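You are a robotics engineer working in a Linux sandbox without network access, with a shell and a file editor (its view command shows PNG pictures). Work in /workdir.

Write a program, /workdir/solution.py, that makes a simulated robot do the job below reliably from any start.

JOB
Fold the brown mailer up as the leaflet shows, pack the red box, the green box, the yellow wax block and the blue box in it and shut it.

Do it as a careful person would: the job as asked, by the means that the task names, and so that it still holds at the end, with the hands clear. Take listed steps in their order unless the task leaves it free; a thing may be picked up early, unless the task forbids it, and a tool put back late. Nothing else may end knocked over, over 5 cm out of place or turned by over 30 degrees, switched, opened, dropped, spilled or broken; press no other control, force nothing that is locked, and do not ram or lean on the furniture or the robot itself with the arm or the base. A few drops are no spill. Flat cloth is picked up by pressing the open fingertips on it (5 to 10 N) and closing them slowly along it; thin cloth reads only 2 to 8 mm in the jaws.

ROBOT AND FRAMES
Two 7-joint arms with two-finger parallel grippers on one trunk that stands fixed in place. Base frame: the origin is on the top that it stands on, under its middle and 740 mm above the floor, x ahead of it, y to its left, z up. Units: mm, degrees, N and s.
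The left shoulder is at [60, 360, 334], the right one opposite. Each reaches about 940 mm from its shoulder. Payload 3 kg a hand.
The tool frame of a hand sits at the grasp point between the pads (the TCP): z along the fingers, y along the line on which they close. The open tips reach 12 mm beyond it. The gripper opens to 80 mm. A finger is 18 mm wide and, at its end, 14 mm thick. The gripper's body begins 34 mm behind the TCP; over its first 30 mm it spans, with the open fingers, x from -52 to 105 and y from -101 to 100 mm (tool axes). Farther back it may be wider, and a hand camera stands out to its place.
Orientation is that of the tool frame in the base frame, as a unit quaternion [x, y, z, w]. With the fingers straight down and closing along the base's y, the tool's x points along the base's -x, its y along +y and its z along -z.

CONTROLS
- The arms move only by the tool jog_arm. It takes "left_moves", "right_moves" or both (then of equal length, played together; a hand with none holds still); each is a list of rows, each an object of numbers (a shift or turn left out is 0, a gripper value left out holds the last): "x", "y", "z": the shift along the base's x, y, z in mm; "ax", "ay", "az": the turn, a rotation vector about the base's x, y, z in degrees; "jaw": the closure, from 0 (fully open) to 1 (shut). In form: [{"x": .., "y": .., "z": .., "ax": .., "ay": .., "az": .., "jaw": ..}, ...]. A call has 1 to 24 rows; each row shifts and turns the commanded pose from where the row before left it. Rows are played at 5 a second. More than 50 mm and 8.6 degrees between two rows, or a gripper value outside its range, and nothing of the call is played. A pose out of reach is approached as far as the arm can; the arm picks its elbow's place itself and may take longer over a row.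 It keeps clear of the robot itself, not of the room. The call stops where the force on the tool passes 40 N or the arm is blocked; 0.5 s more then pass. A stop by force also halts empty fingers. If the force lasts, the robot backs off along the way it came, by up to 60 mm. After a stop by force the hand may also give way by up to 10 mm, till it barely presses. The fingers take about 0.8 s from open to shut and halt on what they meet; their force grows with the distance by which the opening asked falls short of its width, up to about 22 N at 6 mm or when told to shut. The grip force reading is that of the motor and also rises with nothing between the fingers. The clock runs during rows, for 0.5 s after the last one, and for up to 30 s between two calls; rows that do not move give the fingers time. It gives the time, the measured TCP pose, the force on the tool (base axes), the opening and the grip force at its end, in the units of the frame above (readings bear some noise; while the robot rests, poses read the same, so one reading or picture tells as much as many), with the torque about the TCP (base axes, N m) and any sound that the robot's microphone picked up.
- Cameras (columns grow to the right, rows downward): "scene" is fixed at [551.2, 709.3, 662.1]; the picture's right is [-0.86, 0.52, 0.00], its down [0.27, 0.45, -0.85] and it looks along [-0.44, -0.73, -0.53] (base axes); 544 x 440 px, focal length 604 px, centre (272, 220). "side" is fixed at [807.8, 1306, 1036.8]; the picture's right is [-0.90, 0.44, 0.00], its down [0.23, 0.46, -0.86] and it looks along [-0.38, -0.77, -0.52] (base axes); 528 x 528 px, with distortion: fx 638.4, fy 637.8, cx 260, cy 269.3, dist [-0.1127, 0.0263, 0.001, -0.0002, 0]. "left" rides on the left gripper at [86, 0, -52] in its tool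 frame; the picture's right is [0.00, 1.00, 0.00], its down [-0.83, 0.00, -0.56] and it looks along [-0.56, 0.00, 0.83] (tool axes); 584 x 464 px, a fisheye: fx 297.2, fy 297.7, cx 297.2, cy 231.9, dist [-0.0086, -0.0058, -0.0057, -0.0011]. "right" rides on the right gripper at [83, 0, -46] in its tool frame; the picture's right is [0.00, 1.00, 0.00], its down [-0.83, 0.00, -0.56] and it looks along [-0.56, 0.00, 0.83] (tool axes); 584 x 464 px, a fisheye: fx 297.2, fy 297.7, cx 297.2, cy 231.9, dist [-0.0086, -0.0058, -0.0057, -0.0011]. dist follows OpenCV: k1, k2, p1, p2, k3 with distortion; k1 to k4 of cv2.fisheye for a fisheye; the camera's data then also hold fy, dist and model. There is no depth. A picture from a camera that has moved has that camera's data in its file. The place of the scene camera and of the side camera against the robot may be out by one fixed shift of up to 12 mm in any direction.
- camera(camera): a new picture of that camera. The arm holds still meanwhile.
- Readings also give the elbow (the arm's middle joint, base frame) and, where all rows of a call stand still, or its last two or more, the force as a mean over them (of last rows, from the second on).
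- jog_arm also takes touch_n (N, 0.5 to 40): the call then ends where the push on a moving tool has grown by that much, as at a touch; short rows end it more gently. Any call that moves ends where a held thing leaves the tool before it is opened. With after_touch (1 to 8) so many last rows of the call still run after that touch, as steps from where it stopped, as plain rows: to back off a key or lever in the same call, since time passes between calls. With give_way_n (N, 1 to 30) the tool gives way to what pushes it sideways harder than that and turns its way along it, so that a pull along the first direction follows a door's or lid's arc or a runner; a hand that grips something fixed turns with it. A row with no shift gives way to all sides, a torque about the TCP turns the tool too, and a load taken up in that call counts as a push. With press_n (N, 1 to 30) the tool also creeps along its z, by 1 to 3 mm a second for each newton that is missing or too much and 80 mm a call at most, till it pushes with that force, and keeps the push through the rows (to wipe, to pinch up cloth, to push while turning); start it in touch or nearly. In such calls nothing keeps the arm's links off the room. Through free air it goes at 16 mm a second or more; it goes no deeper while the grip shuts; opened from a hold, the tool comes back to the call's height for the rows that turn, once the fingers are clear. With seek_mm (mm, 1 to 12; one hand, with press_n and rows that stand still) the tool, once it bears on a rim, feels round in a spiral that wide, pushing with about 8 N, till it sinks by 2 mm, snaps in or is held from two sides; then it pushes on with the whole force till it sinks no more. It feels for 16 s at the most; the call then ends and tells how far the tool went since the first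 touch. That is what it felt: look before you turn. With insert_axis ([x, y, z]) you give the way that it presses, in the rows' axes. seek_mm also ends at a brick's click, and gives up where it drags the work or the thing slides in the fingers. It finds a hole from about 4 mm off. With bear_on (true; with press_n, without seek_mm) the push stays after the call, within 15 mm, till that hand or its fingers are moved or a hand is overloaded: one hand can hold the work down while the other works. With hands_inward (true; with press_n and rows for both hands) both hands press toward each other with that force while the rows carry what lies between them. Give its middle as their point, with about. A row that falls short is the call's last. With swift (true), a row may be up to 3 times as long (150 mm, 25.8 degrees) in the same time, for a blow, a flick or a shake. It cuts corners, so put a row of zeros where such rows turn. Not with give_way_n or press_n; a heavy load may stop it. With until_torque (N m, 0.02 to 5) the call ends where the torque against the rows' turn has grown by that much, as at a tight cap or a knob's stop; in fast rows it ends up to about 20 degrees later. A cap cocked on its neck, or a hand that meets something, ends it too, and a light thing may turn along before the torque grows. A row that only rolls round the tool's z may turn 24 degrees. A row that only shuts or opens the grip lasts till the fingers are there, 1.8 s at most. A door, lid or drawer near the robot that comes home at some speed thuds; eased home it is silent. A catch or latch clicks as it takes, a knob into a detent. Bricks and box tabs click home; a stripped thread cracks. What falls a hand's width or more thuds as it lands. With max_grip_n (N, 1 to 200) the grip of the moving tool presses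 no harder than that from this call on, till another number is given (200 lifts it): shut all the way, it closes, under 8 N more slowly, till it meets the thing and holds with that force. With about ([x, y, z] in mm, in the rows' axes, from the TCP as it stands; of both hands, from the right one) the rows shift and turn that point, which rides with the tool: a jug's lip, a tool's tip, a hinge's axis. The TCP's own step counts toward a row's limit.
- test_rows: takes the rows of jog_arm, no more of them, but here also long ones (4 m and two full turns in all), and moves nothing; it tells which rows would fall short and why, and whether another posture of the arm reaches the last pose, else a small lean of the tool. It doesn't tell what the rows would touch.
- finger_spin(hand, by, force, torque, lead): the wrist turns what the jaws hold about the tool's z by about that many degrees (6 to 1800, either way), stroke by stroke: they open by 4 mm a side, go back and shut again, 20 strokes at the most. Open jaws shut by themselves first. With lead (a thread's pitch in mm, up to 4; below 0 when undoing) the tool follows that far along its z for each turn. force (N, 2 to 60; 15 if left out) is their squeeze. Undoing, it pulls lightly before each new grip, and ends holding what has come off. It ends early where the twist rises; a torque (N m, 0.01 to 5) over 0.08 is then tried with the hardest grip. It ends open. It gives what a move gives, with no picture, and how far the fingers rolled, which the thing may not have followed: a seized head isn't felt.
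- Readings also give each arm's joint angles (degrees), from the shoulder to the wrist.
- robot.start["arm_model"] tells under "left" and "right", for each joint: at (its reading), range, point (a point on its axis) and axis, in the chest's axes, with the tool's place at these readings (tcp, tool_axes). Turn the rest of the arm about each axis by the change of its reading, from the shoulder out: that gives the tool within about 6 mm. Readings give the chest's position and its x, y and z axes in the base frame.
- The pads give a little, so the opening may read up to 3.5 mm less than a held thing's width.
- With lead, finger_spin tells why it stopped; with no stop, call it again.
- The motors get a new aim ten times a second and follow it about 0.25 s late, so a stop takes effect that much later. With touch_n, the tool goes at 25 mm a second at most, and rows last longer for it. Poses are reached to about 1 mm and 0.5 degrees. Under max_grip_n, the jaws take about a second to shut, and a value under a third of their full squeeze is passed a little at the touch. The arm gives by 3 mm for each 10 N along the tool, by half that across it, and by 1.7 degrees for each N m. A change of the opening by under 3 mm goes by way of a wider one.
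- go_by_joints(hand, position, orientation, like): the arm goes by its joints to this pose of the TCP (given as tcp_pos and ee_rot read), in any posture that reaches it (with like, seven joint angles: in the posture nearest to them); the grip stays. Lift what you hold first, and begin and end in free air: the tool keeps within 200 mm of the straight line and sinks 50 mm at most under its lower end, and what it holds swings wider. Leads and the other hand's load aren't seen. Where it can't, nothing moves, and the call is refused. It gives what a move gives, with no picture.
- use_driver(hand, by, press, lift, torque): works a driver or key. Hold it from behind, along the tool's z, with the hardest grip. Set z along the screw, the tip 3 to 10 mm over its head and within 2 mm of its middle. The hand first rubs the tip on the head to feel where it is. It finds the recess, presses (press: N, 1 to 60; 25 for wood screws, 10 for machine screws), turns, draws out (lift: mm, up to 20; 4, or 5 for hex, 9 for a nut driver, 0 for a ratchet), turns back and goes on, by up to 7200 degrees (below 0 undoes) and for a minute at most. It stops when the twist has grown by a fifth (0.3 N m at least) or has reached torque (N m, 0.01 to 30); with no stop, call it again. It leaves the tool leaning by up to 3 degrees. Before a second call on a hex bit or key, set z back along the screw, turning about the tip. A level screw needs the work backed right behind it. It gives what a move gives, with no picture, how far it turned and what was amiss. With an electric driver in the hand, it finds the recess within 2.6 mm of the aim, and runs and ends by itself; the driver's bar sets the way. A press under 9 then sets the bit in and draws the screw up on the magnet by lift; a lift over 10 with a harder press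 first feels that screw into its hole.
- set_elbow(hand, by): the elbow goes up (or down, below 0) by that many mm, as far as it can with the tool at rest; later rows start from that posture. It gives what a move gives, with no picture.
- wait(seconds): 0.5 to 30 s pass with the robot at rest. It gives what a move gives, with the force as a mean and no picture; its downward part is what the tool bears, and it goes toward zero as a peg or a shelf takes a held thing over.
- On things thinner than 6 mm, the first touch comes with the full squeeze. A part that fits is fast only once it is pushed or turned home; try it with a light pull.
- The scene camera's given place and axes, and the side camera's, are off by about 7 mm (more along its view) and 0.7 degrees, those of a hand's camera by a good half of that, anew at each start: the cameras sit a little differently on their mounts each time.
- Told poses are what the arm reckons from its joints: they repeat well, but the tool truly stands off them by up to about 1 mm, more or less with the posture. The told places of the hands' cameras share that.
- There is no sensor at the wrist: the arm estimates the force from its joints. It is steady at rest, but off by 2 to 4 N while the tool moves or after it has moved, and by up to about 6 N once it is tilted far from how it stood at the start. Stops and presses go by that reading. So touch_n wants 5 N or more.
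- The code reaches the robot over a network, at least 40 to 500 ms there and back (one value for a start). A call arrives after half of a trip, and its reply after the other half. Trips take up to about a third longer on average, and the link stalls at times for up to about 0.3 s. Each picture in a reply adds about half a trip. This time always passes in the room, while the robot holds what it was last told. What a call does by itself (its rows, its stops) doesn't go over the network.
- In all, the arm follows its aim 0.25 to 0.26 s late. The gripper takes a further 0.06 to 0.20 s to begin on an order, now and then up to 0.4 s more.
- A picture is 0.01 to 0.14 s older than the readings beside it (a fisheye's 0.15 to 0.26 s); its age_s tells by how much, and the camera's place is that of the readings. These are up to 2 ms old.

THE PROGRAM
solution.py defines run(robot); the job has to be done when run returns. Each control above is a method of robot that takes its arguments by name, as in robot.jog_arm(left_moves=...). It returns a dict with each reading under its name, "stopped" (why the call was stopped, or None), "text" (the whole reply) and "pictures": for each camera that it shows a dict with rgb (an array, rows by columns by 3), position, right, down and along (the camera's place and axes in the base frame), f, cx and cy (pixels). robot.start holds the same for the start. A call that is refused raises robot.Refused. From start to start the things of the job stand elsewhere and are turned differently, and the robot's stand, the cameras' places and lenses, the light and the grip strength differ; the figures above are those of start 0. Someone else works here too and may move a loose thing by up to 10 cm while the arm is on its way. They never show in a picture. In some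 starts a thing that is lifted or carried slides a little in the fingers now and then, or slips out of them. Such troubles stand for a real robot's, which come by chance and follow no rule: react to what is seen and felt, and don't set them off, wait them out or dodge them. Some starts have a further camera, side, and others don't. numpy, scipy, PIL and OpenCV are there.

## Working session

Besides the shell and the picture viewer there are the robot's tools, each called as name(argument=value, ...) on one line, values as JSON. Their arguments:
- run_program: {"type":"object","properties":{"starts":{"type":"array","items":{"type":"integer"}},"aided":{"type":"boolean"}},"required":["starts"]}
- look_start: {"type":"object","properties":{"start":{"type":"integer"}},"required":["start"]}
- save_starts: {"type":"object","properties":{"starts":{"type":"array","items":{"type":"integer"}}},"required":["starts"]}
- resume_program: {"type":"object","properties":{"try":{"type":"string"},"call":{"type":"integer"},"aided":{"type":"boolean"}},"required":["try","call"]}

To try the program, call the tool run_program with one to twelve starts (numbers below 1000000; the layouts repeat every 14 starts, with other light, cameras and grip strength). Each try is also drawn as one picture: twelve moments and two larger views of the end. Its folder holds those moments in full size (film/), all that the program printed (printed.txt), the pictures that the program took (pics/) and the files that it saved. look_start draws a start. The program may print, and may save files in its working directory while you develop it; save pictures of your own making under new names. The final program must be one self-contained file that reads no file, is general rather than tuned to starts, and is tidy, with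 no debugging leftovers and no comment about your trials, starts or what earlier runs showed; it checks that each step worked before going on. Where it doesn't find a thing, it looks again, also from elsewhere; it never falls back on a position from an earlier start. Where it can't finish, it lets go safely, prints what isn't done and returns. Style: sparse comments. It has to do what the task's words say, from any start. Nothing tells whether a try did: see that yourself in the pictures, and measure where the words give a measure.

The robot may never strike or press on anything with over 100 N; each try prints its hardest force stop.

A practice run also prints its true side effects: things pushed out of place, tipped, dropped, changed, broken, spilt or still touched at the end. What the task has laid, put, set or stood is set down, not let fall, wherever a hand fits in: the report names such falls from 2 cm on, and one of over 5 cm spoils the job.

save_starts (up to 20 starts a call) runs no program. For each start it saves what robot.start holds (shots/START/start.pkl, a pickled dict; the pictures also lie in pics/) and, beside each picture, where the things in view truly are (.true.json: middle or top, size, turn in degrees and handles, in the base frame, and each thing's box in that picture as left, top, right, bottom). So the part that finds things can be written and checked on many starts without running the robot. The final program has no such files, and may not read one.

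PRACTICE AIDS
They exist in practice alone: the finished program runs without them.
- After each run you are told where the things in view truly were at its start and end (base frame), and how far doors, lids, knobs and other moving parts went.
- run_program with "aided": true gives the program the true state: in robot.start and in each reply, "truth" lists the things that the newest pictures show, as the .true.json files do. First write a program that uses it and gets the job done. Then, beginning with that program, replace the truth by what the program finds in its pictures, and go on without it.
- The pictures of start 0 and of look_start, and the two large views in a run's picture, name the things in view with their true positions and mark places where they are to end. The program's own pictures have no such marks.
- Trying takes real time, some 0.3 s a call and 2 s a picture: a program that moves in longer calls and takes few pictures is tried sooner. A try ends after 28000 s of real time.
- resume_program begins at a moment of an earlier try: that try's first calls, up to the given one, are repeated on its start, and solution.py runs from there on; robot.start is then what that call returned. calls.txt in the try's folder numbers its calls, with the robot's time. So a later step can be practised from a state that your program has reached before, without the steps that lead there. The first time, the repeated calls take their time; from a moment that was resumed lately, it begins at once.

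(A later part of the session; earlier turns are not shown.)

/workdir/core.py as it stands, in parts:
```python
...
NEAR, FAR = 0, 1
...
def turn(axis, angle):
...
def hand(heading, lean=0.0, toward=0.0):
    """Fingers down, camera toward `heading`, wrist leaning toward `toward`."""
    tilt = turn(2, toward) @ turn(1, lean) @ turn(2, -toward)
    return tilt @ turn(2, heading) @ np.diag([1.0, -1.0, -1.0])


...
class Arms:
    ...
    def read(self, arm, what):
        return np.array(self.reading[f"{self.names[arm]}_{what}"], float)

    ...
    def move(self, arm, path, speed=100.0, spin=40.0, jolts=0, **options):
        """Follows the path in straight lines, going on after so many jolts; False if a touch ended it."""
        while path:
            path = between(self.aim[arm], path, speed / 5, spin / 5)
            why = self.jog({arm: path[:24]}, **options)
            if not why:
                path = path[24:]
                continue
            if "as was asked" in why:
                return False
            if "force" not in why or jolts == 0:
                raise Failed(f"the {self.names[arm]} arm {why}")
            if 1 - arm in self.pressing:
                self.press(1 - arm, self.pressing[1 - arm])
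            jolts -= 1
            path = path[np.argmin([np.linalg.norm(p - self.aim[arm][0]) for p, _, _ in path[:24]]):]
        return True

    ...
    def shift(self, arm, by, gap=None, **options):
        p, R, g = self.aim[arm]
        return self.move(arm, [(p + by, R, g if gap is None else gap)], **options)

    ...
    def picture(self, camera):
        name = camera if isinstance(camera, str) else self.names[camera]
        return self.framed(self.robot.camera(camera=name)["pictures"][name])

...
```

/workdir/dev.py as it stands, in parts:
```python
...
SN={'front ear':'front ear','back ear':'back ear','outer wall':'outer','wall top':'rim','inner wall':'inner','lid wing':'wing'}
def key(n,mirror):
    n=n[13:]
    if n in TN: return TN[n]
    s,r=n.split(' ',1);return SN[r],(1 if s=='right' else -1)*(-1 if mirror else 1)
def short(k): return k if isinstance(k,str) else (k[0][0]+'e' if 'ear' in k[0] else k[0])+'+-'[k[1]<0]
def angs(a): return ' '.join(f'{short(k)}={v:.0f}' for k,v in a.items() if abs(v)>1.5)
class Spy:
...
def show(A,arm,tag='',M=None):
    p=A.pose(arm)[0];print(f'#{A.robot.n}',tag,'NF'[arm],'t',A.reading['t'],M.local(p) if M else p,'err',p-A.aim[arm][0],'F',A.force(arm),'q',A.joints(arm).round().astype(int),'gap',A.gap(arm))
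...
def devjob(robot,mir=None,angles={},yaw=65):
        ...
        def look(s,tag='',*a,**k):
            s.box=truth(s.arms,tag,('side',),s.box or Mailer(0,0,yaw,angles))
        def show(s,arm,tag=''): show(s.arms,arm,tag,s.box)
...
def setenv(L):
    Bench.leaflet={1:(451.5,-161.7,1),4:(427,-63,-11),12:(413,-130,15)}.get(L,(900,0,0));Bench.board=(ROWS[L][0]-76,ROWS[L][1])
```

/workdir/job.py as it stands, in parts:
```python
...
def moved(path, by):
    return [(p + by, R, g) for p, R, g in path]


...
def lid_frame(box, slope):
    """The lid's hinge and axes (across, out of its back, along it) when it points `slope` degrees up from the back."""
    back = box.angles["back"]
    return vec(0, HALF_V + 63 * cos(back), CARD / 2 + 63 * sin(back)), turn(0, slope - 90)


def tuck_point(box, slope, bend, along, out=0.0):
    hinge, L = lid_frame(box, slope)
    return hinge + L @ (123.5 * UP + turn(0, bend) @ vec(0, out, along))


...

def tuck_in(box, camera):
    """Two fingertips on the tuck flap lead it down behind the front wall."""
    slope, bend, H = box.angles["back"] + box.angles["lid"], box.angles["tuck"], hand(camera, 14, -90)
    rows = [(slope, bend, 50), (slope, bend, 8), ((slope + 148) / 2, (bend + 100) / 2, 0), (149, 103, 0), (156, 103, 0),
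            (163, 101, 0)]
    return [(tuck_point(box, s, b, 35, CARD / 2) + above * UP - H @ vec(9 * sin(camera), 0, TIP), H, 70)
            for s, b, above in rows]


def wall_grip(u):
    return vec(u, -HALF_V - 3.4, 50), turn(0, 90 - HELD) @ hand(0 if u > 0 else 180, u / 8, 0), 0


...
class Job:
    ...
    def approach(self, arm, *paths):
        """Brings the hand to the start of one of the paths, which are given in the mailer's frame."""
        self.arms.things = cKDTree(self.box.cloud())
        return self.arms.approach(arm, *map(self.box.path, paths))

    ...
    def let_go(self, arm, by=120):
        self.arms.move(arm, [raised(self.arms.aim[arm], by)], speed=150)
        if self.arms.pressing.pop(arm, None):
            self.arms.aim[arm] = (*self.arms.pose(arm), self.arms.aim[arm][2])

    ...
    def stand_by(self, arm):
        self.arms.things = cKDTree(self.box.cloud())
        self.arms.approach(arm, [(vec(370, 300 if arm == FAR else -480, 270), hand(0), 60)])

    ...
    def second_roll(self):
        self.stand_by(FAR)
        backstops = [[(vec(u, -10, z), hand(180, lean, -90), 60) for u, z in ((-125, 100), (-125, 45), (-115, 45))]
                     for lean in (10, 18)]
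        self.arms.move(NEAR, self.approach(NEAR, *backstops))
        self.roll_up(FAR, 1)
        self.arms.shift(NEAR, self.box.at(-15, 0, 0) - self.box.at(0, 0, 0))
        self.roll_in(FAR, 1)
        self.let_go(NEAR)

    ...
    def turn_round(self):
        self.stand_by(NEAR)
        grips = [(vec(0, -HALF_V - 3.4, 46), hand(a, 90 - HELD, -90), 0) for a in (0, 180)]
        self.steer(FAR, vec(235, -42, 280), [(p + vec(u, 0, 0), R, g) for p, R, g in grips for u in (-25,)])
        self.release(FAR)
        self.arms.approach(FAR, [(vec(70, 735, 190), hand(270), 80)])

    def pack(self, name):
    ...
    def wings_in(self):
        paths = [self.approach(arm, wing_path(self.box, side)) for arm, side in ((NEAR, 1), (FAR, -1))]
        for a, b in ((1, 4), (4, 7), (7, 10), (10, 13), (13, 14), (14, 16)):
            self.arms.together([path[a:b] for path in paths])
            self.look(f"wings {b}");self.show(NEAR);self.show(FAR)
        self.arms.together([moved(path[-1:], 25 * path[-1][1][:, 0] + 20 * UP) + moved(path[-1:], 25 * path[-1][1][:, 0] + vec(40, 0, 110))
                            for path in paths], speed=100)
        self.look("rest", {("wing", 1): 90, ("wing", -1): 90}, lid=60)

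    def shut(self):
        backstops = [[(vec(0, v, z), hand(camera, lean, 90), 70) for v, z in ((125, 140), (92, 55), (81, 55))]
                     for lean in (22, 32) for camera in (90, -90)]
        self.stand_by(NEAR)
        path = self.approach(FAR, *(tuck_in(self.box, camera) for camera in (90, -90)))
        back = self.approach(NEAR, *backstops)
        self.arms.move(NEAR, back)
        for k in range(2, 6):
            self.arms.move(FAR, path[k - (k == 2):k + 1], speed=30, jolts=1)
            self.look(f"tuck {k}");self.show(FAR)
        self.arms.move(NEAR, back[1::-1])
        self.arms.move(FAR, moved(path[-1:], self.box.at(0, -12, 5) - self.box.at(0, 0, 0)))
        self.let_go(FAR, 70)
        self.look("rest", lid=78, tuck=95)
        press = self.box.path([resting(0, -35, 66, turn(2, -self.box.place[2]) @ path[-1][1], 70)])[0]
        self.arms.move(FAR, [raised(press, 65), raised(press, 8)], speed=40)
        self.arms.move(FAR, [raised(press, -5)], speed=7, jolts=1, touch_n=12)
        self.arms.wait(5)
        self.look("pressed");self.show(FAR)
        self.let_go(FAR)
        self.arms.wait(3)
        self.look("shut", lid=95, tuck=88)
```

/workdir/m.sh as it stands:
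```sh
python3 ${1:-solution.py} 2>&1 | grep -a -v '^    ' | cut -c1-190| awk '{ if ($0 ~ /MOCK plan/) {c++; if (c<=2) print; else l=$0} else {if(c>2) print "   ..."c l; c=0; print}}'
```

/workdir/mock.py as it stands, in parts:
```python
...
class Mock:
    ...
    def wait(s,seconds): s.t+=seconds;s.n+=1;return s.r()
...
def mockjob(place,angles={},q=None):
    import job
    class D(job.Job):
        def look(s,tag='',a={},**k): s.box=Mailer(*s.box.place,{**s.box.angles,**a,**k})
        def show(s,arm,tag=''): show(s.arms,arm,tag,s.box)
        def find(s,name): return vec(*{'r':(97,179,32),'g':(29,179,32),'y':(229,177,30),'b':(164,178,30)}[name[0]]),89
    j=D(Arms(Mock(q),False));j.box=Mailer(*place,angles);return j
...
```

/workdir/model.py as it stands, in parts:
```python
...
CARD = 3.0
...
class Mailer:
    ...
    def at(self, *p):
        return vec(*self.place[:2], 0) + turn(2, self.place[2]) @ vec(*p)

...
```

```bash
cd /workdir && head -40 runs/057_start0/printed.txt | sed -E 's/ (fe|be|outer|rim|inner)[+-]=[0-9]+//g' | cut -c1-200
```

```text
#1 start [279. -39. 270.]  front=86 back=85
[[-0.   1.   0.1]
 [ 1.   0.   0. ]
 [ 0.   0.1 -1. ]] [[ 0.   1.   0.1]
 [ 1.  -0.  -0. ]
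 [ 0.   0.1 -1. ]]
#4 steered [238. -41. 280.] z3 tilt2 front=86 back=85
#15 red box N t 555.5 [-240.8 -100.9  123.7] err [-0.2 -0.4  0.7] F [ 0.8  1.5 -2.1] q [ 77  18   8 129  -5  33   1] gap 35.8
#18 red box N t 561.9 [-43.6   2.8  33. ] err [0. 0. 0.] F [ 0.6 -0.2  0.6] q [ 64  18   0 154   0   8  54] gap 35.8
#24 red box [229. -38. 278.]  front=86 back=85 lid=-14
#30 green box N t 578.2 [-242.2 -167.4  123.1] err [ 0.5 -0.5  0.1] F [ 0.9 -0.5  0. ] q [ 37  32  55 127 -41  42  32] gap 33.5
  !posture off 31 [ 57.  -3.  11. 135.  -2.  32.  49.] [46.4, -3.3, 21.3, 135.0, -0.5, 32.4, 47.9]
  !posture off 32 [ 64.  -1.  -2. 162.  -0.  18.  54.] [42.6, -0.6, 19.5, 162.3, 0.3, 18.2, 53.9]
#34 green box N t 585.9 [-0.8  3.8 35.3] err [0. 0. 0.] F [-0.3  0.3  1.1] q [ 50  16   7 159 -20   6  69] gap 33.5
#40 green box [229. -38. 278.]  front=86 back=85 lid=-14
#46 yellow wax block N t 601.7 [-212.5   29.9  120.9] err [ 0.  -0.4 -0.1] F [-0.8  1.9 -1.3] q [ 67  21   5 125  -4  35 -14] gap 34.5
  !posture off 48 [ 62.  -2.  -1. 164.  -0.  18.  53.] [56.7, -2.1, 4.0, 164.3, 0.6, 17.9, 52.2]
#50 yellow wax block N t 609.4 [14.2  2.9 35.6] err [0. 0. 0.] F [ 0.1 -0.3  2.5] q [ 61  14   0 162   2   4  51] gap 34.5
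#56 yellow wax block [229. -38. 278.]  front=86 back=85 lid=-14
#61 blue box N t 622.5 [-222.8  -34.2  121. ] err [ 0.1 -0.1  0. ] F [ 0.2  0.3 -2.3] q [ 76  19   3 128  -2  33  -9] gap 29.6
  !posture off 62 [ 54.  -4.  10. 159.  28.  24.  25.] [58.2, -3.6, 5.5, 159.6, 26.9, 24.0, 25.7]
#65 blue box N t 629.9 [47.3  3.6 33.3] err [0. 0. 0.] F [0.7 0.5 1.2] q [ 56  13   1 166   0   1  48] gap 29.6
#71 blue box [229. -38. 278.]  front=86 back=85 lid=-14
#77 twisted [232. -38. 278.]  back=85 lid=-7 tuck=52
#77  N t 649.2 [ -1.   68.2 219.2] err [-0.8  0.5  1.9] F [0.5 1.7 7.2] q [ 27 -21  31 162 -66  21  21] gap 2.8
#79 rest [232. -38. 278.]  back=85 lid=-11 tuck=27
#85 pushed [233. -37. 278.]  front=86 back=85 lid=-13 tuck=104
#85  N t 669.8 [  1.1  -5.2 140.1] err [-0.3 -0.3  0.9] F [0.2 0.1 4. ] q [ 42 -10  21 166 -26  17 -11] gap 0.0
#87 rest [233. -37. 278.]  front=86 back=85 lid=-14 tuck=61
#95 wings 4 [232. -37. 278.]  lid=-14 tuck=61
#95  N t 689.5 [138.4  98.8 152. ] err [-0.2 -0.1 -0.6] F [ 0.1 -0.4  0.3] q [ -36  -13   62  156   52   56 -110] gap 2.8
#95  F t 689.5 [-138.2   98.5  152.2] err [-0.5  0.1 -0.4] F [0.3 0.1 2.3] q [ 11 -12  27 163  63  41 -94] gap 2.8
#97 wings 7 [232. -36. 277.]  lid=-14 tuck=60 wing-=60
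#97  N t 692.5 [115.7  62.7 164.3] err [-0.1 -0.6 -0.9] F [-0.1  0.   0.1] q [-17 -45  69 168  76  50 -49] gap 2.8
#97  F t 692.5 [-115.4   58.7  164.8] err [-0.2  0.4 -0.4] F [ 1.8 -0.5  2. ] q [ 10 -25  54 168  58  24  -9] gap 2.8
#99 wings 10 [229. -36. 277.]  lid=-14 tuck=60 wing-=98
#99  N t 696.0 [103.7  51.9 171.3] err [-0.1 -1.3 -0.6] F [ 1.8 -1.7 -1.7] q [ -23  -25   57  159   56   65 -103] gap 44.9
#99  F t 696.0 [-102.7   47.8  170.4] err [-1.1  1.6 -1.5] F [-1.1  5.2  0.9] q [ 18 -17  30 163  63  44 -82] gap 44.5
#101 wings 13 [229. -36. 277.]  lid=17 tuck=61 wing-=100
#101  N t 698.3 [104.8   6.2 151.8] err [ 0.8 -1.5  0.2] F [ 2.3 -1.4  2.8] q [ -16  -30   57  166   64   64 -105] gap 44.7
```

View /workdir/runs/057_start0/film.png

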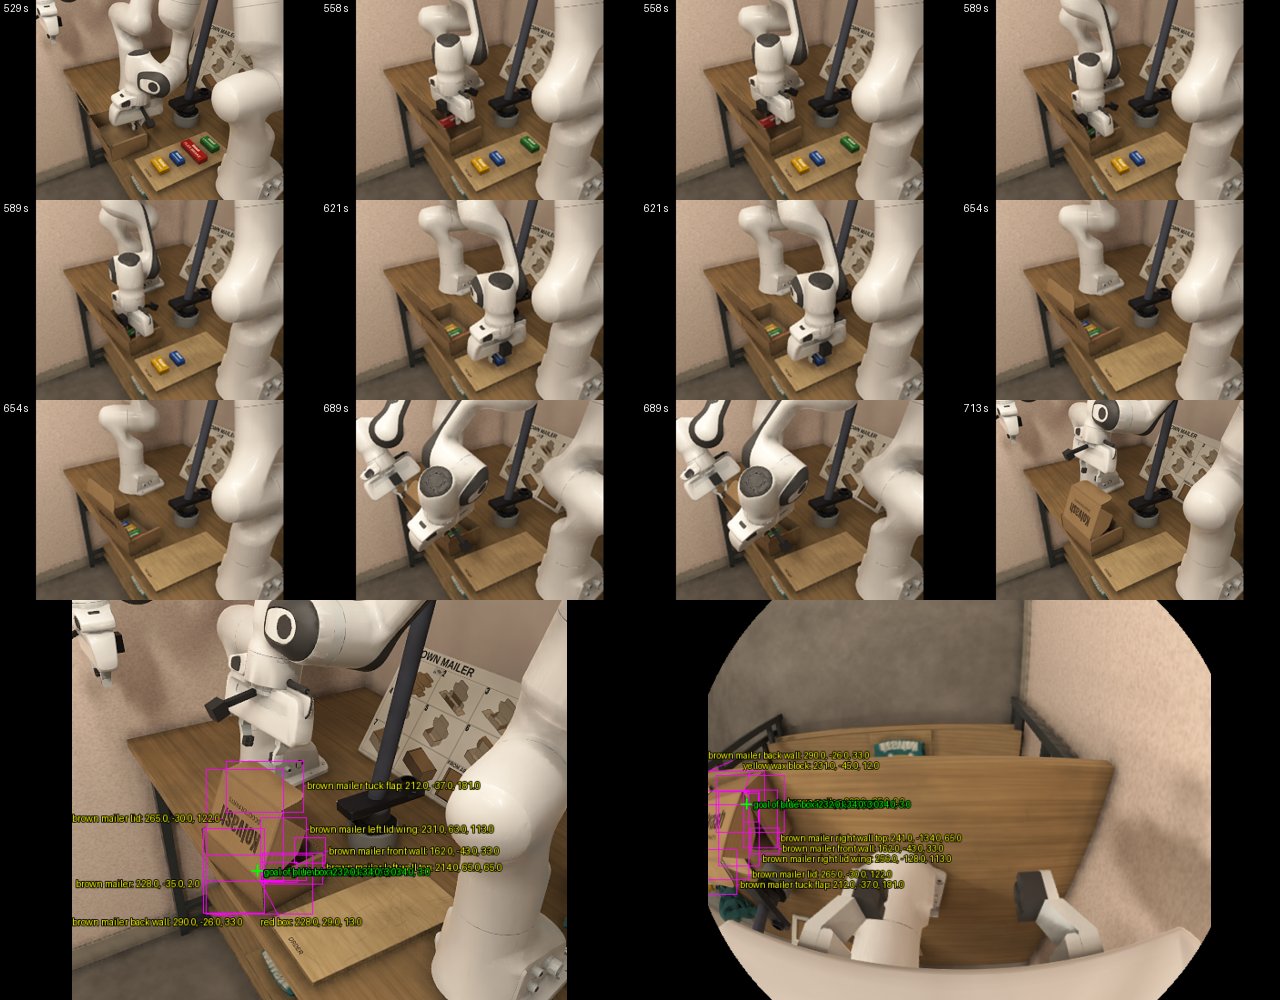

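```bash
cd /workdir && python3 - <<'E'
s=open('job.py').read()
s=s.replace('''        self.stand_by(NEAR)
        path = self.approach(FAR, *(tuck_in(self.box, camera) for camera in (90, -90)))
        back = self.approach(NEAR, *backstops)
        self.arms.move(NEAR, back)
        for k in range(2, 6):
''','''        self.stand_by(FAR)
        back = self.approach(NEAR, *backstops)
        self.arms.move(NEAR, back)
        path = self.approach(FAR, *(tuck_in(self.box, camera) for camera in (-90, 90)))
        for k in range(2, len(path)):
''')
s=s.replace('''rows = [(slope, bend, 50), (slope, bend, 8), ((slope + 148) / 2, (bend + 100) / 2, 0), (149, 103, 0), (156, 103, 0),
            (163, 101, 0)]''','''rows = [(slope, bend, 50), (slope, bend, 8)] + [(*row, 0) for row in np.linspace((slope, bend), (147, 103), 4)[1:]]
    rows += [(155, 103, 0), (163, 101, 0)]''')
s=s.replace("for lean in (22, 32) for camera in (90, -90)]","for lean in (35, 45, 25) for camera in (-90,)]")
open('job.py','w').write(s)
s=open('dev.py').read()
s=s.replace("for k,v in a.items() if abs(v)>1.5)","for k,v in a.items() if abs(v)>1.5 and not (QUIET and not isinstance(k,str) and k[0]!='wing'))").replace("def key(n,mirror)","QUIET=False\ndef key(n,mirror)")
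open('dev.py','w').write(s)
E
cat > solution.py <<'E'
import sys;sys.path.insert(0,'/workdir')
import dev;dev.QUIET=True
from dev import *
from job import *
def work(j):
    j.shut()
def run(robot):
    try: work(devjob(robot,False,{'back':91,('wing',1):80,('outer',1):90,('back ear',1):90},270))
    except Failed as e: print('FAILED',e)
if __name__=='__main__':
    from mock import *
    setenv(0)
    a={'front':87,'back':91,'lid':23,'tuck':60}
    for s in (1,-1): a.update({('front ear',s):88,('back ear',s):88,('outer',s):90,('rim',s):90,('inner',s):90,('wing',s):80})
    j=mockjob((228,-35,278),a,[[-24,-31,70,160,74,63,-117],[20,-12,48,155,95,26,-98]]);t=time.time()
    try: work(j)
    except Failed as e: print('FAILED',e)
    print(j.arms.reading['t'],j.arms.robot.n,time.time()-t)
E
export OMP_NUM_THREADS=1; ./m.sh | tail -30
```

```text
  MOCK plan F [370. 300. 270.] room 30 [  10  -39    1  164    0   55 -169] [  10  -39    1  164    0   55 -169] 2 {}
  MOCK plan N [308. -24.  55.] room 30 [ 46  17  -4 125  22  69  21] [ 48  24  -2 132  26  56  17] 6 {}
  MOCK route None 1.2 [-2.2 75.2]
  MOCK route None 2.4 [-2.2 75.2]
  MOCK route None 3.6 [-2.2 75.2]
  MOCK route None 1.2 [-2.2 75.2]
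  MOCK route None 2.3 [-2.2 75.2]
  MOCK route None 3.5 [-2.2 75.2]
  MOCK route None 1.2 [-2.2 75.2]
  MOCK route None 2.3 [-2.2 75.2]
  MOCK route None 3.5 [-2.2 75.2]
FAILED the right arm finds no free way
4.0 2 10.553246021270752
```

```bash
cd /workdir && sed -i 's/\[-24,-31,70,160,74,63,-117\]/[2,-38,-24,161,-18,55,-187]/' solution.py; export OMP_NUM_THREADS=1; ./m.sh | tail -30
```

```text
  MOCK plan F [370. 300. 270.] room 30 [  10  -39    1  164    0   55 -169] [  10  -39    1  164    0   55 -169] 2 {}
  MOCK plan N [308. -24.  55.] room 30 [ 46  17  -4 125  22  69  21] [ 48  24  -2 132  26  56  17] 6 {}
   ...4  MOCK plan F [156. -45.  75.] room 0 [ 78 -14  -3 150 -21  45 -82] [ 79  12  -3 150 -40  21 -58] 10 {'other': (0, 9)}
  MOCK route 2 0.1 [35. 35.]
#9  F t 20.8 [ -0.1 -53.6 165. ] err [0.  0.1 0. ] F [0. 0. 0.] q [110  -5 -34 152 -30  34 110] gap 70.0
#10  F t 22.8 [ -0.1 -64.  136.2] err [0.  0.1 0. ] F [0. 0. 0.] q [111   1 -33 152 -29  29 111] gap 70.0
#11  F t 24.6 [ -0.1 -66.1 108.9] err [0.1 0.2 0. ] F [0. 0. 0.] q [110   6 -33 152 -27  24 111] gap 70.0
#12  F t 26.0 [ -0.2 -69.8  92.2] err [0.1 0.2 0. ] F [0. 0. 0.] q [110  10 -32 152 -26  21 111] gap 70.0
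#13  F t 27.4 [ -0.3 -72.4  75.4] err [ 0.1  0.3 -0. ] F [0. 0. 0.] q [110  13 -31 152 -25  18 111] gap 70.0
#19  F t 42.4 [ -0.6 -34.8  81.3] err [0. 0. 0.] F [0. 0. 0.] q [108  13 -34 152 -24  17 105] gap 70.0
47.0 21 0.335263729095459
```

resume_program(try="057_start0", call=387, aided=true)

```text
start 0: the program ran to its end; ended at 756 s after 31 calls; force stops 0; side effects: none; picture: runs/058_start0/film.png
truly, at the start (base frame, mm): brown mailer middle [142.0, -195.0, 2.0], turned 87.0 degrees; red box middle [97.0, 179.0, 22.0], turned 89.0 degrees; brown mailer inside top [138.0, -195.0, 3.0], turned 87.0 degrees; green box middle [29.0, 179.0, 22.0], turned 89.0 degrees; yellow wax block middle [229.0, 177.0, 21.0], turned 89.0 degrees; blue box middle [164.0, 178.0, 21.0], turned 89.0 degrees
truly, at the end (base frame, mm): brown mailer middle [244.0, -33.0, 2.0], turned -82.0 degrees; red box middle [243.0, 31.0, 13.0], turned 8.0 degrees; brown mailer inside top [248.0, -32.0, 3.0], turned -82.0 degrees; brown mailer tuck flap middle [247.0, -32.0, 192.0], turned to 59.4 degrees (shut 90.0, open 0.0); brown mailer lid middle [290.0, -26.0, 125.0], turned to 14.1 degrees (shut 90.0, open 0.0); brown mailer back wall middle [306.0, -24.0, 33.0], turned to 91.1 degrees (shut 90.0, open 0.0); brown mailer left lid wing middle [256.0, 75.0, 121.0], turned to 56.2 degrees (shut 90.0, open 0.0); brown mailer front wall middle [178.0, -42.0, 33.0], turned to 86.4 degrees (shut 90.0, open 0.0); brown mailer right back ear middle [292.0, -127.0, 31.0], turned to 89.6 degrees (shut 90.0, open 0.0); brown mailer left wall top middle [230.0, 67.0, 65.0], turned to 80.7 degrees (shut 90.0, open 0.0); brown mailer left inner wall middle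 [230.0, 63.0, 35.0], turned to 98.6 degrees (shut 90.0, open 0.0); brown mailer right inner wall middle [257.0, -128.0, 35.0], turned to 98.7 degrees (shut 90.0, open 0.0); brown mailer left outer wall middle [229.0, 70.0, 33.0], turned to 89.6 degrees (shut 90.0, open 0.0); brown mailer right outer wall middle [258.0, -135.0, 33.0], turned to 89.6 degrees (shut 90.0, open 0.0); brown mailer left front ear middle [193.0, 61.0, 34.0], turned to 89.5 degrees (shut 90.0, open 0.0); brown mailer right front ear middle [221.0, -137.0, 34.0], turned to 89.5 degrees (shut 90.0, open 0.0)
truly, parts that move: brown mailer front wall turns from 90 (shut) to 0 (open) degrees: 86.5 at the start, 86.4 to 86.5 on the way, 86.4 at the end; brown mailer left front ear turns from 90 (shut) to 0 (open) degrees: 89.5 at the start, 89.5 to 89.5 on the way, 89.5 at the end; brown mailer left inner wall turns from 90 (shut) to 0 (open) degrees: 99.6 at the start, 98.6 to 99.6 on the way, 98.6 at the end; brown mailer left wall top turns from 90 (shut) to 0 (open) degrees: 79.6 at the start, 79.6 to 80.7 on the way, 80.7 at the end; brown mailer left outer wall turns from 90 (shut) to 0 (open) degrees: 89.6 at the start, 89.6 to 89.6 on the way, 89.6 at the end; brown mailer right front ear turns from 90 (shut) to 0 (open) degrees: 89.5 at the start, 89.5 to 89.6 on the way, 89.5 at the end; brown mailer left back ear turns from 90 (shut) to 0 (open) degrees: 89.5 at the start, 89.5 to 89.6 on the way, 89.6 at the end; brown mailer back wall turns from 90 (shut) to 0 (open) degrees: 85.2 at the start, 85.2 to 91.2 on the way, 91.1 at the end
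#1 start [228. -35. 278.]  lid=23 tuck=60 wing+=79 wing-=80
#12 tuck 2 [227. -35. 277.]  back=91 lid=23 tuck=90 wing+=80 wing-=80
#12  F t 729.1 [  1.4 -52.4 165.3] err [-0.1 -0.4  0.1] F [-0.8  1.7  2.3] q [104  -5 -28 152 -30  34 109] gap 70.4
#14 tuck 3 [227. -35. 277.]  front=86 back=91 lid=23 tuck=61 wing+=79 wing-=80
#14  F t 731.0 [  1.5 -63.5 136.4] err [-0.6 -0.3  0.1] F [ 0.4 -1.2  0.8] q [105   1 -27 152 -29  29 111] gap 70.5
#16 tuck 4 [227. -35. 277.]  front=86 back=91 lid=23 tuck=85 wing+=79 wing-=80
#16  F t 732.6 [  0.7 -65.9 109.4] err [-0.8  0.5  0.6] F [0.1 0.3 2. ] q [104   6 -27 152 -29  24 112] gap 70.5
#18 tuck 5 [227. -35. 277.]  front=86 back=91 lid=23 tuck=101
#18  F t 733.9 [  1.9 -69.2  93.3] err [-0.3 -0.6  1.1] F [ 0.3 -0.1  2.7] q [104   9 -26 152 -29  22 114] gap 70.5
#20 tuck 6 [227. -35. 277.]  front=86 back=91 lid=21 tuck=61
#20  F t 735.2 [  1.1 -71.8  76. ] err [-0.3  0.3  0.6] F [-0.1  0.3  0.7] q [107  13 -28 152 -27  18 113] gap 70.4
#24 rest [227. -35. 277.]  front=86 back=91 lid=21 tuck=61 wing+=78 wing-=79
#28 pressed [244. -33. 278.]  front=86 back=91 lid=14 tuck=76
#28  F t 751.0 [ -0.9 -52.3  75. ] err [-0.2 -0.1  0.2] F [-1.  -0.8  2.1] q [104  14 -30 152 -26  16 108] gap 70.5
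#31 shut [244. -33. 278.]  front=86 back=91 lid=14 tuck=59 wing+=53 wing-=56
```

```bash
cd /workdir && python3 - <<'E'
s=open('job.py').read()
a=s.index('def tuck_in(');b=s.index('def wall_grip')
s=s[:a]+'''def closing_path(box, camera):
    """One finger on the lid and one on the tuck flap lead that down behind the front wall."""
    now = box.angles["back"] + box.angles["lid"], box.angles["tuck"]
    path = []
    for slope, bend in [*np.linspace(now, (146, 104), 4), (155, 106), (163, 104), (168, 0), (176, 0)]:
        hinge, L = lid_frame(box, slope)
        rear = hinge + L @ vec(0, CARD / 2, 70)
        span = rear - tuck_point(box, slope, bend, 30, CARD / 2) if bend else vec(0, 80, 0)
        H = turn(0, np.degrees(np.arctan2(span[2], span[1]))) @ hand(camera)
        path.append((rear - span / 2 - TIP * H[:, 2], H, np.linalg.norm(span)))
    return moved(path[:1], -60 * path[0][1][:, 2]) + path


'''+s[b:]
a=s.index('    def shut(self)')
s=s[:a]+'''    def shut(self):
        self.stand_by(FAR)
        path = self.approach(NEAR, *(closing_path(self.box, camera) for camera in (180, 0)))
        for k in range(1, len(path)):
            self.arms.move(NEAR, path[k:k + 1], speed=30, jolts=1)
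            self.look(f"tuck {k}");self.show(NEAR);self.arms.picture(NEAR)
        self.arms.shift(NEAR, -14 * UP, speed=6, jolts=1, touch_n=15)
        self.arms.wait(10)
        self.look("pressed");self.show(NEAR)
        self.let_go(NEAR)
        self.stand_by(NEAR)
        self.look("shut", lid=90, tuck=88)
        self.arms.wait(20)
        self.look("shut", lid=90, tuck=88)
'''
s=s.replace('''            self.look(f"wings {b}");self.show(NEAR);self.show(FAR)
''','''            self.look(f"wings {b}");self.show(NEAR);self.show(FAR)
        self.arms.wait(10)
''')
open('job.py','w').write(s)
E
export OMP_NUM_THREADS=1; ./m.sh | tail -30
```

```text
  MOCK plan F [370. 300. 270.] room 30 [  10  -39    1  164    0   55 -169] [  10  -39    1  164    0   55 -169] 2 {}
  MOCK plan N [245.2 -32.6 164. ] none
   ...3  MOCK plan N [181. -42.  83.] room 1 [ 48   8  -4 129  25  83 -67] [ 45   2  23 166  -3  12 -27] 13 {}
#5  N t 10.8 [  0.1  17.4 164. ] err [ 0.  -0.1  0. ] F [0. 0. 0.] q [ 50   8  -3 137  28  75 -68] gap 74.74248700470169
#6  N t 12.4 [  0.1  -0.5 150.7] err [ 0.  -0.1  0. ] F [0. 0. 0.] q [ 54   0   0 148  26  57 -62] gap 69.68483940793035
#7  N t 14.0 [  0.1 -14.  134.6] err [ 0.  -0.1  0. ] F [0. 0. 0.] q [ 57  -5   4 157  20  38 -54] gap 63.67519051939554
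#8  N t 15.6 [  0.1 -23.  117.4] err [ 0.  -0.1  0. ] F [0. 0. 0.] q [ 57  -5   9 164   5  21 -36] gap 56.871156512659404
#9  N t 17.0 [  0.1 -29.7 103.3] err [ 0.1 -0.1  0.1] F [0. 0. 0.] q [ 49  -2  15 166 -29  13  -6] gap 55.892669561948445
#10  N t 18.4 [  0.1 -34.7  90.2] err [ 0.1 -0.1  0.1] F [0. 0. 0.] q [ 46   1  16 163 -66  15  28] gap 56.87115651265942
#11  N t 19.6 [  0.3 -45.6  92.6] err [ 0.2 -0.2  0.1] F [0. 0. 0.] q [ 49  -1  21 166   1  14 -30] gap 80.0
#12  N t 20.8 [  0.3 -47.3  83. ] err [ 0.  -0.3  0.2] F [0. 0. 0.] q [ 48   2  20 166  -2  12 -27] gap 80.0
#14  N t 32.8 [  0.3 -47.3  76. ] err [0. 0. 0.] F [0. 0. 0.] q [ 48   3  19 166  -6  11 -25] gap 80.0
  MOCK plan N [ 370. -480.  270.] room 30 [   2  -38  -24  161  -18   55 -187] [   2  -38  -24  161  -18   55 -187] 2 {}
58.4 18 0.21045565605163574
```

resume_program(try="057_start0", call=387, aided=true)

```text
start 0: the program ran to its end; ended at 723 s after 19 calls; force stops 0; side effects: mailer lid is still touched; mailer flap is still touched; picture: runs/059_start0/film.png
truly, at the start (base frame, mm): brown mailer middle [142.0, -195.0, 2.0], turned 87.0 degrees; red box middle [97.0, 179.0, 22.0], turned 89.0 degrees; brown mailer inside top [138.0, -195.0, 3.0], turned 87.0 degrees; green box middle [29.0, 179.0, 22.0], turned 89.0 degrees; yellow wax block middle [229.0, 177.0, 21.0], turned 89.0 degrees; blue box middle [164.0, 178.0, 21.0], turned 89.0 degrees
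truly, at the end (base frame, mm): brown mailer middle [214.0, -37.0, 2.0], turned -82.0 degrees; red box middle [215.0, 28.0, 13.0], turned 8.0 degrees; green box middle [214.0, -9.0, 13.0], turned 7.0 degrees; brown mailer tuck flap middle [178.0, -41.0, 117.0], turned to 122.4 degrees (shut 90.0, open 0.0); brown mailer lid middle [229.0, -35.0, 105.0], turned to 48.4 degrees (shut 90.0, open 0.0); brown mailer left lid wing middle [200.0, 55.0, 88.0], turned to 88.0 degrees (shut 90.0, open 0.0); brown mailer right lid wing middle [225.0, -129.0, 88.0], turned to 88.0 degrees (shut 90.0, open 0.0); brown mailer front wall middle [149.0, -45.0, 33.0], turned to 86.4 degrees (shut 90.0, open 0.0); brown mailer back wall middle [277.0, -28.0, 33.0], turned to 91.2 degrees (shut 90.0, open 0.0); brown mailer left wall top middle [200.0, 63.0, 65.0], turned to 88.8 degrees (shut 90.0, open 0.0); brown mailer right wall top middle [227.0, -136.0, 64.0], turned to 93.7 degrees (shut 90.0, open 0.0); brown mailer left inner wall middle [201.0, 59.0, 34.0], turned to 90.5 degrees (shut 90.0, open 0.0); brown mailer right inner wall middle [227.0, -132.0, 33.0], turned to 85.6 degrees (shut 90.0, open 0.0); brown mailer right front ear middle [190.0, -141.0, 33.0], turned to 89.5 degrees (shut 90.0, open 0.0); brown mailer left outer wall middle [200.0, 66.0, 33.0], turned to 89.5 degrees (shut 90.0, open 0.0); brown mailer right outer wall middle [228.0, -139.0, 33.0], turned to 89.6 degrees (shut 90.0, open 0.0)
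truly, parts that move: brown mailer left lid wing turns from 90 (shut) to 0 (open) degrees: 79.8 at the start, 79.8 to 88 on the way, 88 at the end; brown mailer right lid wing turns from 90 (shut) to 0 (open) degrees: 79.1 at the start, 79.1 to 88 on the way, 88 at the end; brown mailer tuck flap turns from 90 (shut) to 0 (open) degrees: 60.4 at the start, 60.4 to 126.9 on the way, 122.4 at the end; brown mailer left wall top turns from 90 (shut) to 0 (open) degrees: 80.2 at the start, 80.2 to 88.8 on the way, 88.8 at the end; brown mailer right wall top turns from 90 (shut) to 0 (open) degrees: 80 at the start, 80 to 94.9 on the way, 93.7 at the end; brown mailer lid turns from 90 (shut) to 0 (open) degrees: 22.7 at the start, 22.7 to 48.4 on the way, 48.4 at the end; brown mailer left inner wall turns from 90 (shut) to 0 (open) degrees: 99.1 at the start, 90.5 to 99.1 on the way, 90.5 at the end; brown mailer left outer wall turns from 90 (shut) to 0 (open) degrees: 89.6 at the start, 89.5 to 89.6 on the way, 89.5 at the end
#1 start [228. -35. 278.]  lid=23 tuck=60 wing+=79 wing-=80
#8 tuck 1 [228. -35. 278.]  front=86 back=91 lid=23 tuck=60 wing+=79 wing-=80
#8  N t 716.4 [  0.2  17.8 164.8] err [ 0.  -0.2  0.7] F [2.1 2.8 0.9] q [ 47   8   1 137  28  75 -67] gap 74.9
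#11 tuck 2 [216. -36. 278.]  front=86 back=91 lid=24 tuck=94 wing+=80 wing-=80
#11  N t 718.5 [  0.8  12.7 152.9] err [0.8 0.  2.1] F [4.3 4.3 2.5] q [ 50   0   4 148  25  57 -62] gap 70.5
#14 tuck 3 [207. -37. 278.]  front=86 back=91 lid=27 tuck=115 wing+=81 wing-=82
#14  N t 720.3 [  0.1   8.7 139.1] err [1.3 1.  4.4] F [3.1 2.3 9.7] q [ 53  -5   8 157  21  39 -55] gap 66.4
#17 tuck 4 [210. -37. 278.]  front=86 back=91 lid=44 tuck=124 wing+=88 wing-=88
#17  N t 722.0 [  0.2  -5.4 119.7] err [-0.5  0.3  2.3] F [ 0.9 -1.7  8.4] q [ 53  -6  14 165   5  21 -36] gap 55.2
  ! 19 jog_arm ['stopped in row 3 (right hand): the held thing left the tool']
FAILED the right arm stopped in row 3 (right hand): the held thing left the tool; the commanded pose is now the measured one
```

```bash
cd /workdir && python3 - <<'E'
s=open('core.py').read()
s=s.replace('''if "force" not in why or jolts == 0:''','''if not ("force" in why or "left the tool" in why) or jolts == 0:''')
open('core.py','w').write(s)
s=open('job.py').read()
s=s.replace("[*np.linspace(now, (146, 104), 4), (155, 106)","[*np.linspace(now, (140, 70), 3), (147, 104), (155, 106)")
s=s.replace('''            self.arms.move(NEAR, path[k:k + 1], speed=30, jolts=1)
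''','''            self.arms.move(NEAR, moved(path[k:k + 1], self.box.at(0, 0, 0) - was), speed=30, jolts=2)
''').replace('''        for k in range(1, len(path)):
''','''        was = self.box.at(0, 0, 0)
        for k in range(1, len(path)):
''')
open('job.py','w').write(s)
E
```

```text
(no output)
```

resume_program(try="057_start0", call=387, aided=true)

```text
start 0: the program ran to its end; ended at 772 s after 39 calls; force stops 0; side effects: none; picture: runs/060_start0/film.png
truly, at the start (base frame, mm): brown mailer middle [142.0, -195.0, 2.0], turned 87.0 degrees; red box middle [97.0, 179.0, 22.0], turned 89.0 degrees; brown mailer inside top [138.0, -195.0, 3.0], turned 87.0 degrees; green box middle [29.0, 179.0, 22.0], turned 89.0 degrees; yellow wax block middle [229.0, 177.0, 21.0], turned 89.0 degrees; blue box middle [164.0, 178.0, 21.0], turned 89.0 degrees
truly, at the end (base frame, mm): brown mailer middle [143.0, -47.0, 2.0], turned -83.0 degrees; red box middle [143.0, 23.0, 13.0], turned 7.0 degrees; green box middle [146.0, -16.0, 13.0], turned 7.0 degrees; order board middle [134.0, 178.0, 6.0], turned 89.0 degrees; brown mailer left wall top middle [130.0, 52.0, 65.0], turned to 90.5 degrees (shut 90.0, open 0.0); brown mailer left outer wall middle [130.0, 56.0, 33.0], turned to 89.6 degrees (shut 90.0, open 0.0); brown mailer left lid wing middle [131.0, 45.0, 39.0], turned to 89.0 degrees (shut 90.0, open 0.0); brown mailer left inner wall middle [131.0, 49.0, 33.0], turned to 88.9 degrees (shut 90.0, open 0.0); brown mailer back wall middle [205.0, -39.0, 33.0], turned to 91.2 degrees (shut 90.0, open 0.0); brown mailer right wall top middle [155.0, -146.0, 64.0], turned to 93.6 degrees (shut 90.0, open 0.0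)
truly, parts that move: brown mailer left lid wing turns from 90 (shut) to 0 (open) degrees: 79.8 at the start, 79.8 to 89 on the way, 89 at the end; brown mailer right lid wing turns from 90 (shut) to 0 (open) degrees: 79.1 at the start, 79.1 to 89 on the way, 89 at the end; brown mailer tuck flap turns from 90 (shut) to 0 (open) degrees: 60.4 at the start, 60.4 to 121.2 on the way, 88.6 at the end; brown mailer left wall top turns from 90 (shut) to 0 (open) degrees: 80.2 at the start, 80.2 to 91.4 on the way, 90.5 at the end; brown mailer right wall top turns from 90 (shut) to 0 (open) degrees: 80 at the start, 80 to 95 on the way, 93.6 at the end; brown mailer lid turns from 90 (shut) to 0 (open) degrees: 22.7 at the start, 22.7 to 90.9 on the way, 90.9 at the end; brown mailer left inner wall turns from 90 (shut) to 0 (open) degrees: 99.1 at the start, 88.8 to 99.1 on the way, 88.9 at the end; brown mailer left outer wall turns from 90 (shut) to 0 (open) degrees: 89.6 at the start, 89.5 to 89.6 on the way, 89.6 at the end
#1 start [228. -35. 278.]  lid=23 tuck=60 wing+=79 wing-=80
#8 tuck 1 [228. -35. 278.]  front=86 back=91 lid=23 tuck=61 wing+=79 wing-=80
#8  N t 716.3 [  0.   18.2 164.2] err [0.3 0.  0.1] F [2.  2.1 1.3] q [ 47   8   1 137  28  75 -68] gap 74.9
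#11 tuck 2 [213. -37. 278.]  front=86 back=91 lid=23 tuck=94 wing+=79 wing-=80
#11  N t 718.6 [  0.6  12.  151.3] err [ 0.7 -0.4  1. ] F [2.8 3.9 1.3] q [ 50   0   4 148  26  57 -63] gap 74.4
#14 tuck 3 [193. -39. 278.]  front=86 back=91 lid=31 tuck=106 wing+=83 wing-=85
#14  N t 721.3 [  0.2   0.9 136.3] err [2.  0.9 4.4] F [1.8 2.3 9.6] q [ 54  -7  10 159  23  38 -53] gap 72.5
#17 tuck 4 [180. -41. 278.]  front=86 back=91 lid=47 tuck=121 wing+=88 wing-=88
#17  N t 723.1 [ -0.5  -9.9 117.2] err [0.8 0.4 1.3] F [ 3.4 -1.2  4.5] q [ 54  -8  19 168   7  20 -31] gap 58.4
#20 tuck 5 [170. -43. 278.]  front=86 back=91 lid=57 tuck=121 wing+=88 wing-=88
#20  N t 724.7 [ -0.2 -18.9 105.7] err [ 0.8 -0.3  2.5] F [ 3.1 -1.5  5.8] q [ 43  -7  32 170 -20  13  -4] gap 57.2
#23 tuck 6 [162. -44. 278.]  front=86 back=91 lid=68 tuck=118 wing+=88 wing-=88
#23  N t 726.9 [  0.2 -25.9  91.3] err [0.8 0.  1.2] F [1.7 0.  4.8] q [ 29  -3  44 168 -58  15  32] gap 57.8
#26 tuck 7 [152. -45. 278.]  front=86 back=91 lid=74 tuck=99 wing+=88 wing-=89
#26  N t 728.6 [  0.3 -35.   93.6] err [0.7 0.2 1.1] F [1.4 2.  3.4] q [ 54  -5  28 171  10  13 -26] gap 79.8
#29 tuck 8 [143. -47. 277.]  front=86 back=91 lid=83 tuck=95 wing+=89 wing-=89
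#29  N t 730.0 [  0.2 -37.6  84.2] err [ 0.6 -0.2  1.3] F [3.7 0.6 3.5] q [ 53  -2  30 171   6  10 -20] gap 80.0
#33 pressed [143. -47. 277.]  front=86 back=91 lid=91 tuck=89 wing+=89 wing-=89
#33  N t 743.8 [  0.4 -37.5  76.1] err [-0.1  0.3  0.3] F [0.7 0.7 3.4] q [ 52   0  29 171  -1   9 -16] gap 79.8
#37 shut [143. -47. 277.]  back=91 wing-=89
#39 shut [143. -47. 277.]  back=91 wing-=89
```

View /workdir/runs/060_start0/film.png

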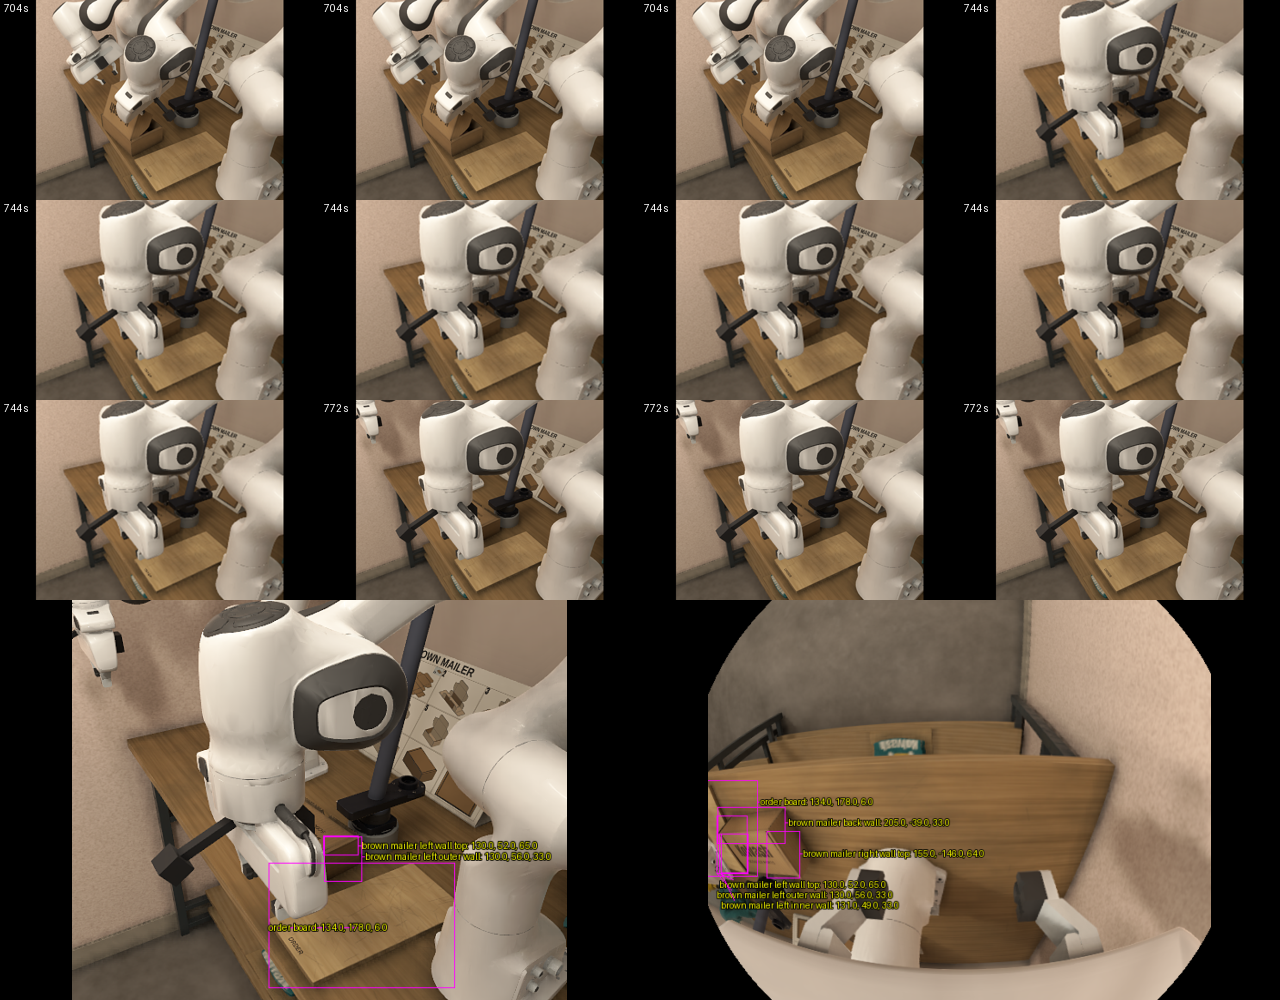

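```bash
cd /workdir && cat cam.py mont.py && ls shots/1 shots/1/pics && python3 mont.py v/a.png 5 - 0.62 $(for i in 0 1 2 3 4 5 6 7 8 9 10 11 12 13 15; do ls shots/$i/pics/*scene.png; done)
```

```text
import numpy as np, cv2, json
def project(c,P):
    P=np.asarray(P,float)-np.asarray(c['position'])
    x,y,z=P@np.asarray(c['right']),P@np.asarray(c['down']),P@np.asarray(c['along'])
    m=c.get('model')
    if m=='fisheye':
        r=np.hypot(x,y)+1e-9; t=np.arctan2(r,z); k=c['dist']; t=np.minimum(t,1.35)
        td=t*(1+k[0]*t**2+k[1]*t**4+k[2]*t**6+k[3]*t**8); u,v=x/r*td,y/r*td
    else:
        z=np.maximum(z,1e-3);u,v=x/z,y/z
        if m=='radial':
            k1,k2,p1,p2,k3=c['dist']; r2=u*u+v*v; g=1+k1*r2+k2*r2**2+k3*r2**3
            u,v=u*g+2*p1*u*v+p2*(r2+2*u*u),v*g+p1*(r2+2*v*v)+2*p2*u*v
    return np.stack([c['cx']+c['f']*u,c['cy']+c.get('fy',c['f'])*v],-1)
def rect(c,o,ex,ey,w,h,s=1.0):
    j,i=np.meshgrid(np.arange(int(w*s))/s,np.arange(int(h*s))/s)
    P=np.asarray(o,float)+j[...,None]*np.asarray(ex,float)+i[...,None]*np.asarray(ey,float)
    uv=project(c,P).astype(np.float32)
    return cv2.remap(c['rgb'],uv[...,0],uv[...,1],cv2.INTER_CUBIC)
def load(p):
    c=json.load(open(p[:-4]+'.json')); c['rgb']=cv2.imread(p)[...,::-1].copy(); return c
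def save(p,a): cv2.imwrite(p,a[...,::-1] if a.ndim==3 else a)
import sys,cv2,numpy as np
# mont.py out cols x0,y0,x1,y1 scale files...
out,cols,box,sc=sys.argv[1],int(sys.argv[2]),sys.argv[3],float(sys.argv[4]);ims=[]
for f in sys.argv[5:]:
    a=cv2.imread(f)
    if box!='-': x0,y0,x1,y1=map(int,box.split(','));a=a[y0:y1,x0:x1]
    ims.append(cv2.resize(a,None,fx=sc,fy=sc,interpolation=cv2.INTER_AREA if sc<1 else cv2.INTER_CUBIC))
h,w=max(a.shape[0] for a in ims),max(a.shape[1] for a in ims);S=np.zeros((h*((len(ims)+cols-1)//cols),w*cols,3),np.uint8)
for i,a in enumerate(ims): S[i//cols*h:i//cols*h+a.shape[0],i%cols*w:i%cols*w+a.shape[1]]=a
cv2.imwrite(out,S)
shots/1:
pics
start.pkl

shots/1/pics:
000_left.json
000_left.png
000_left.true.json
000_right.json
000_right.png
000_right.true.json
000_scene.json
000_scene.png
000_scene.true.json
000_side.json
000_side.png
000_side.true.json
```

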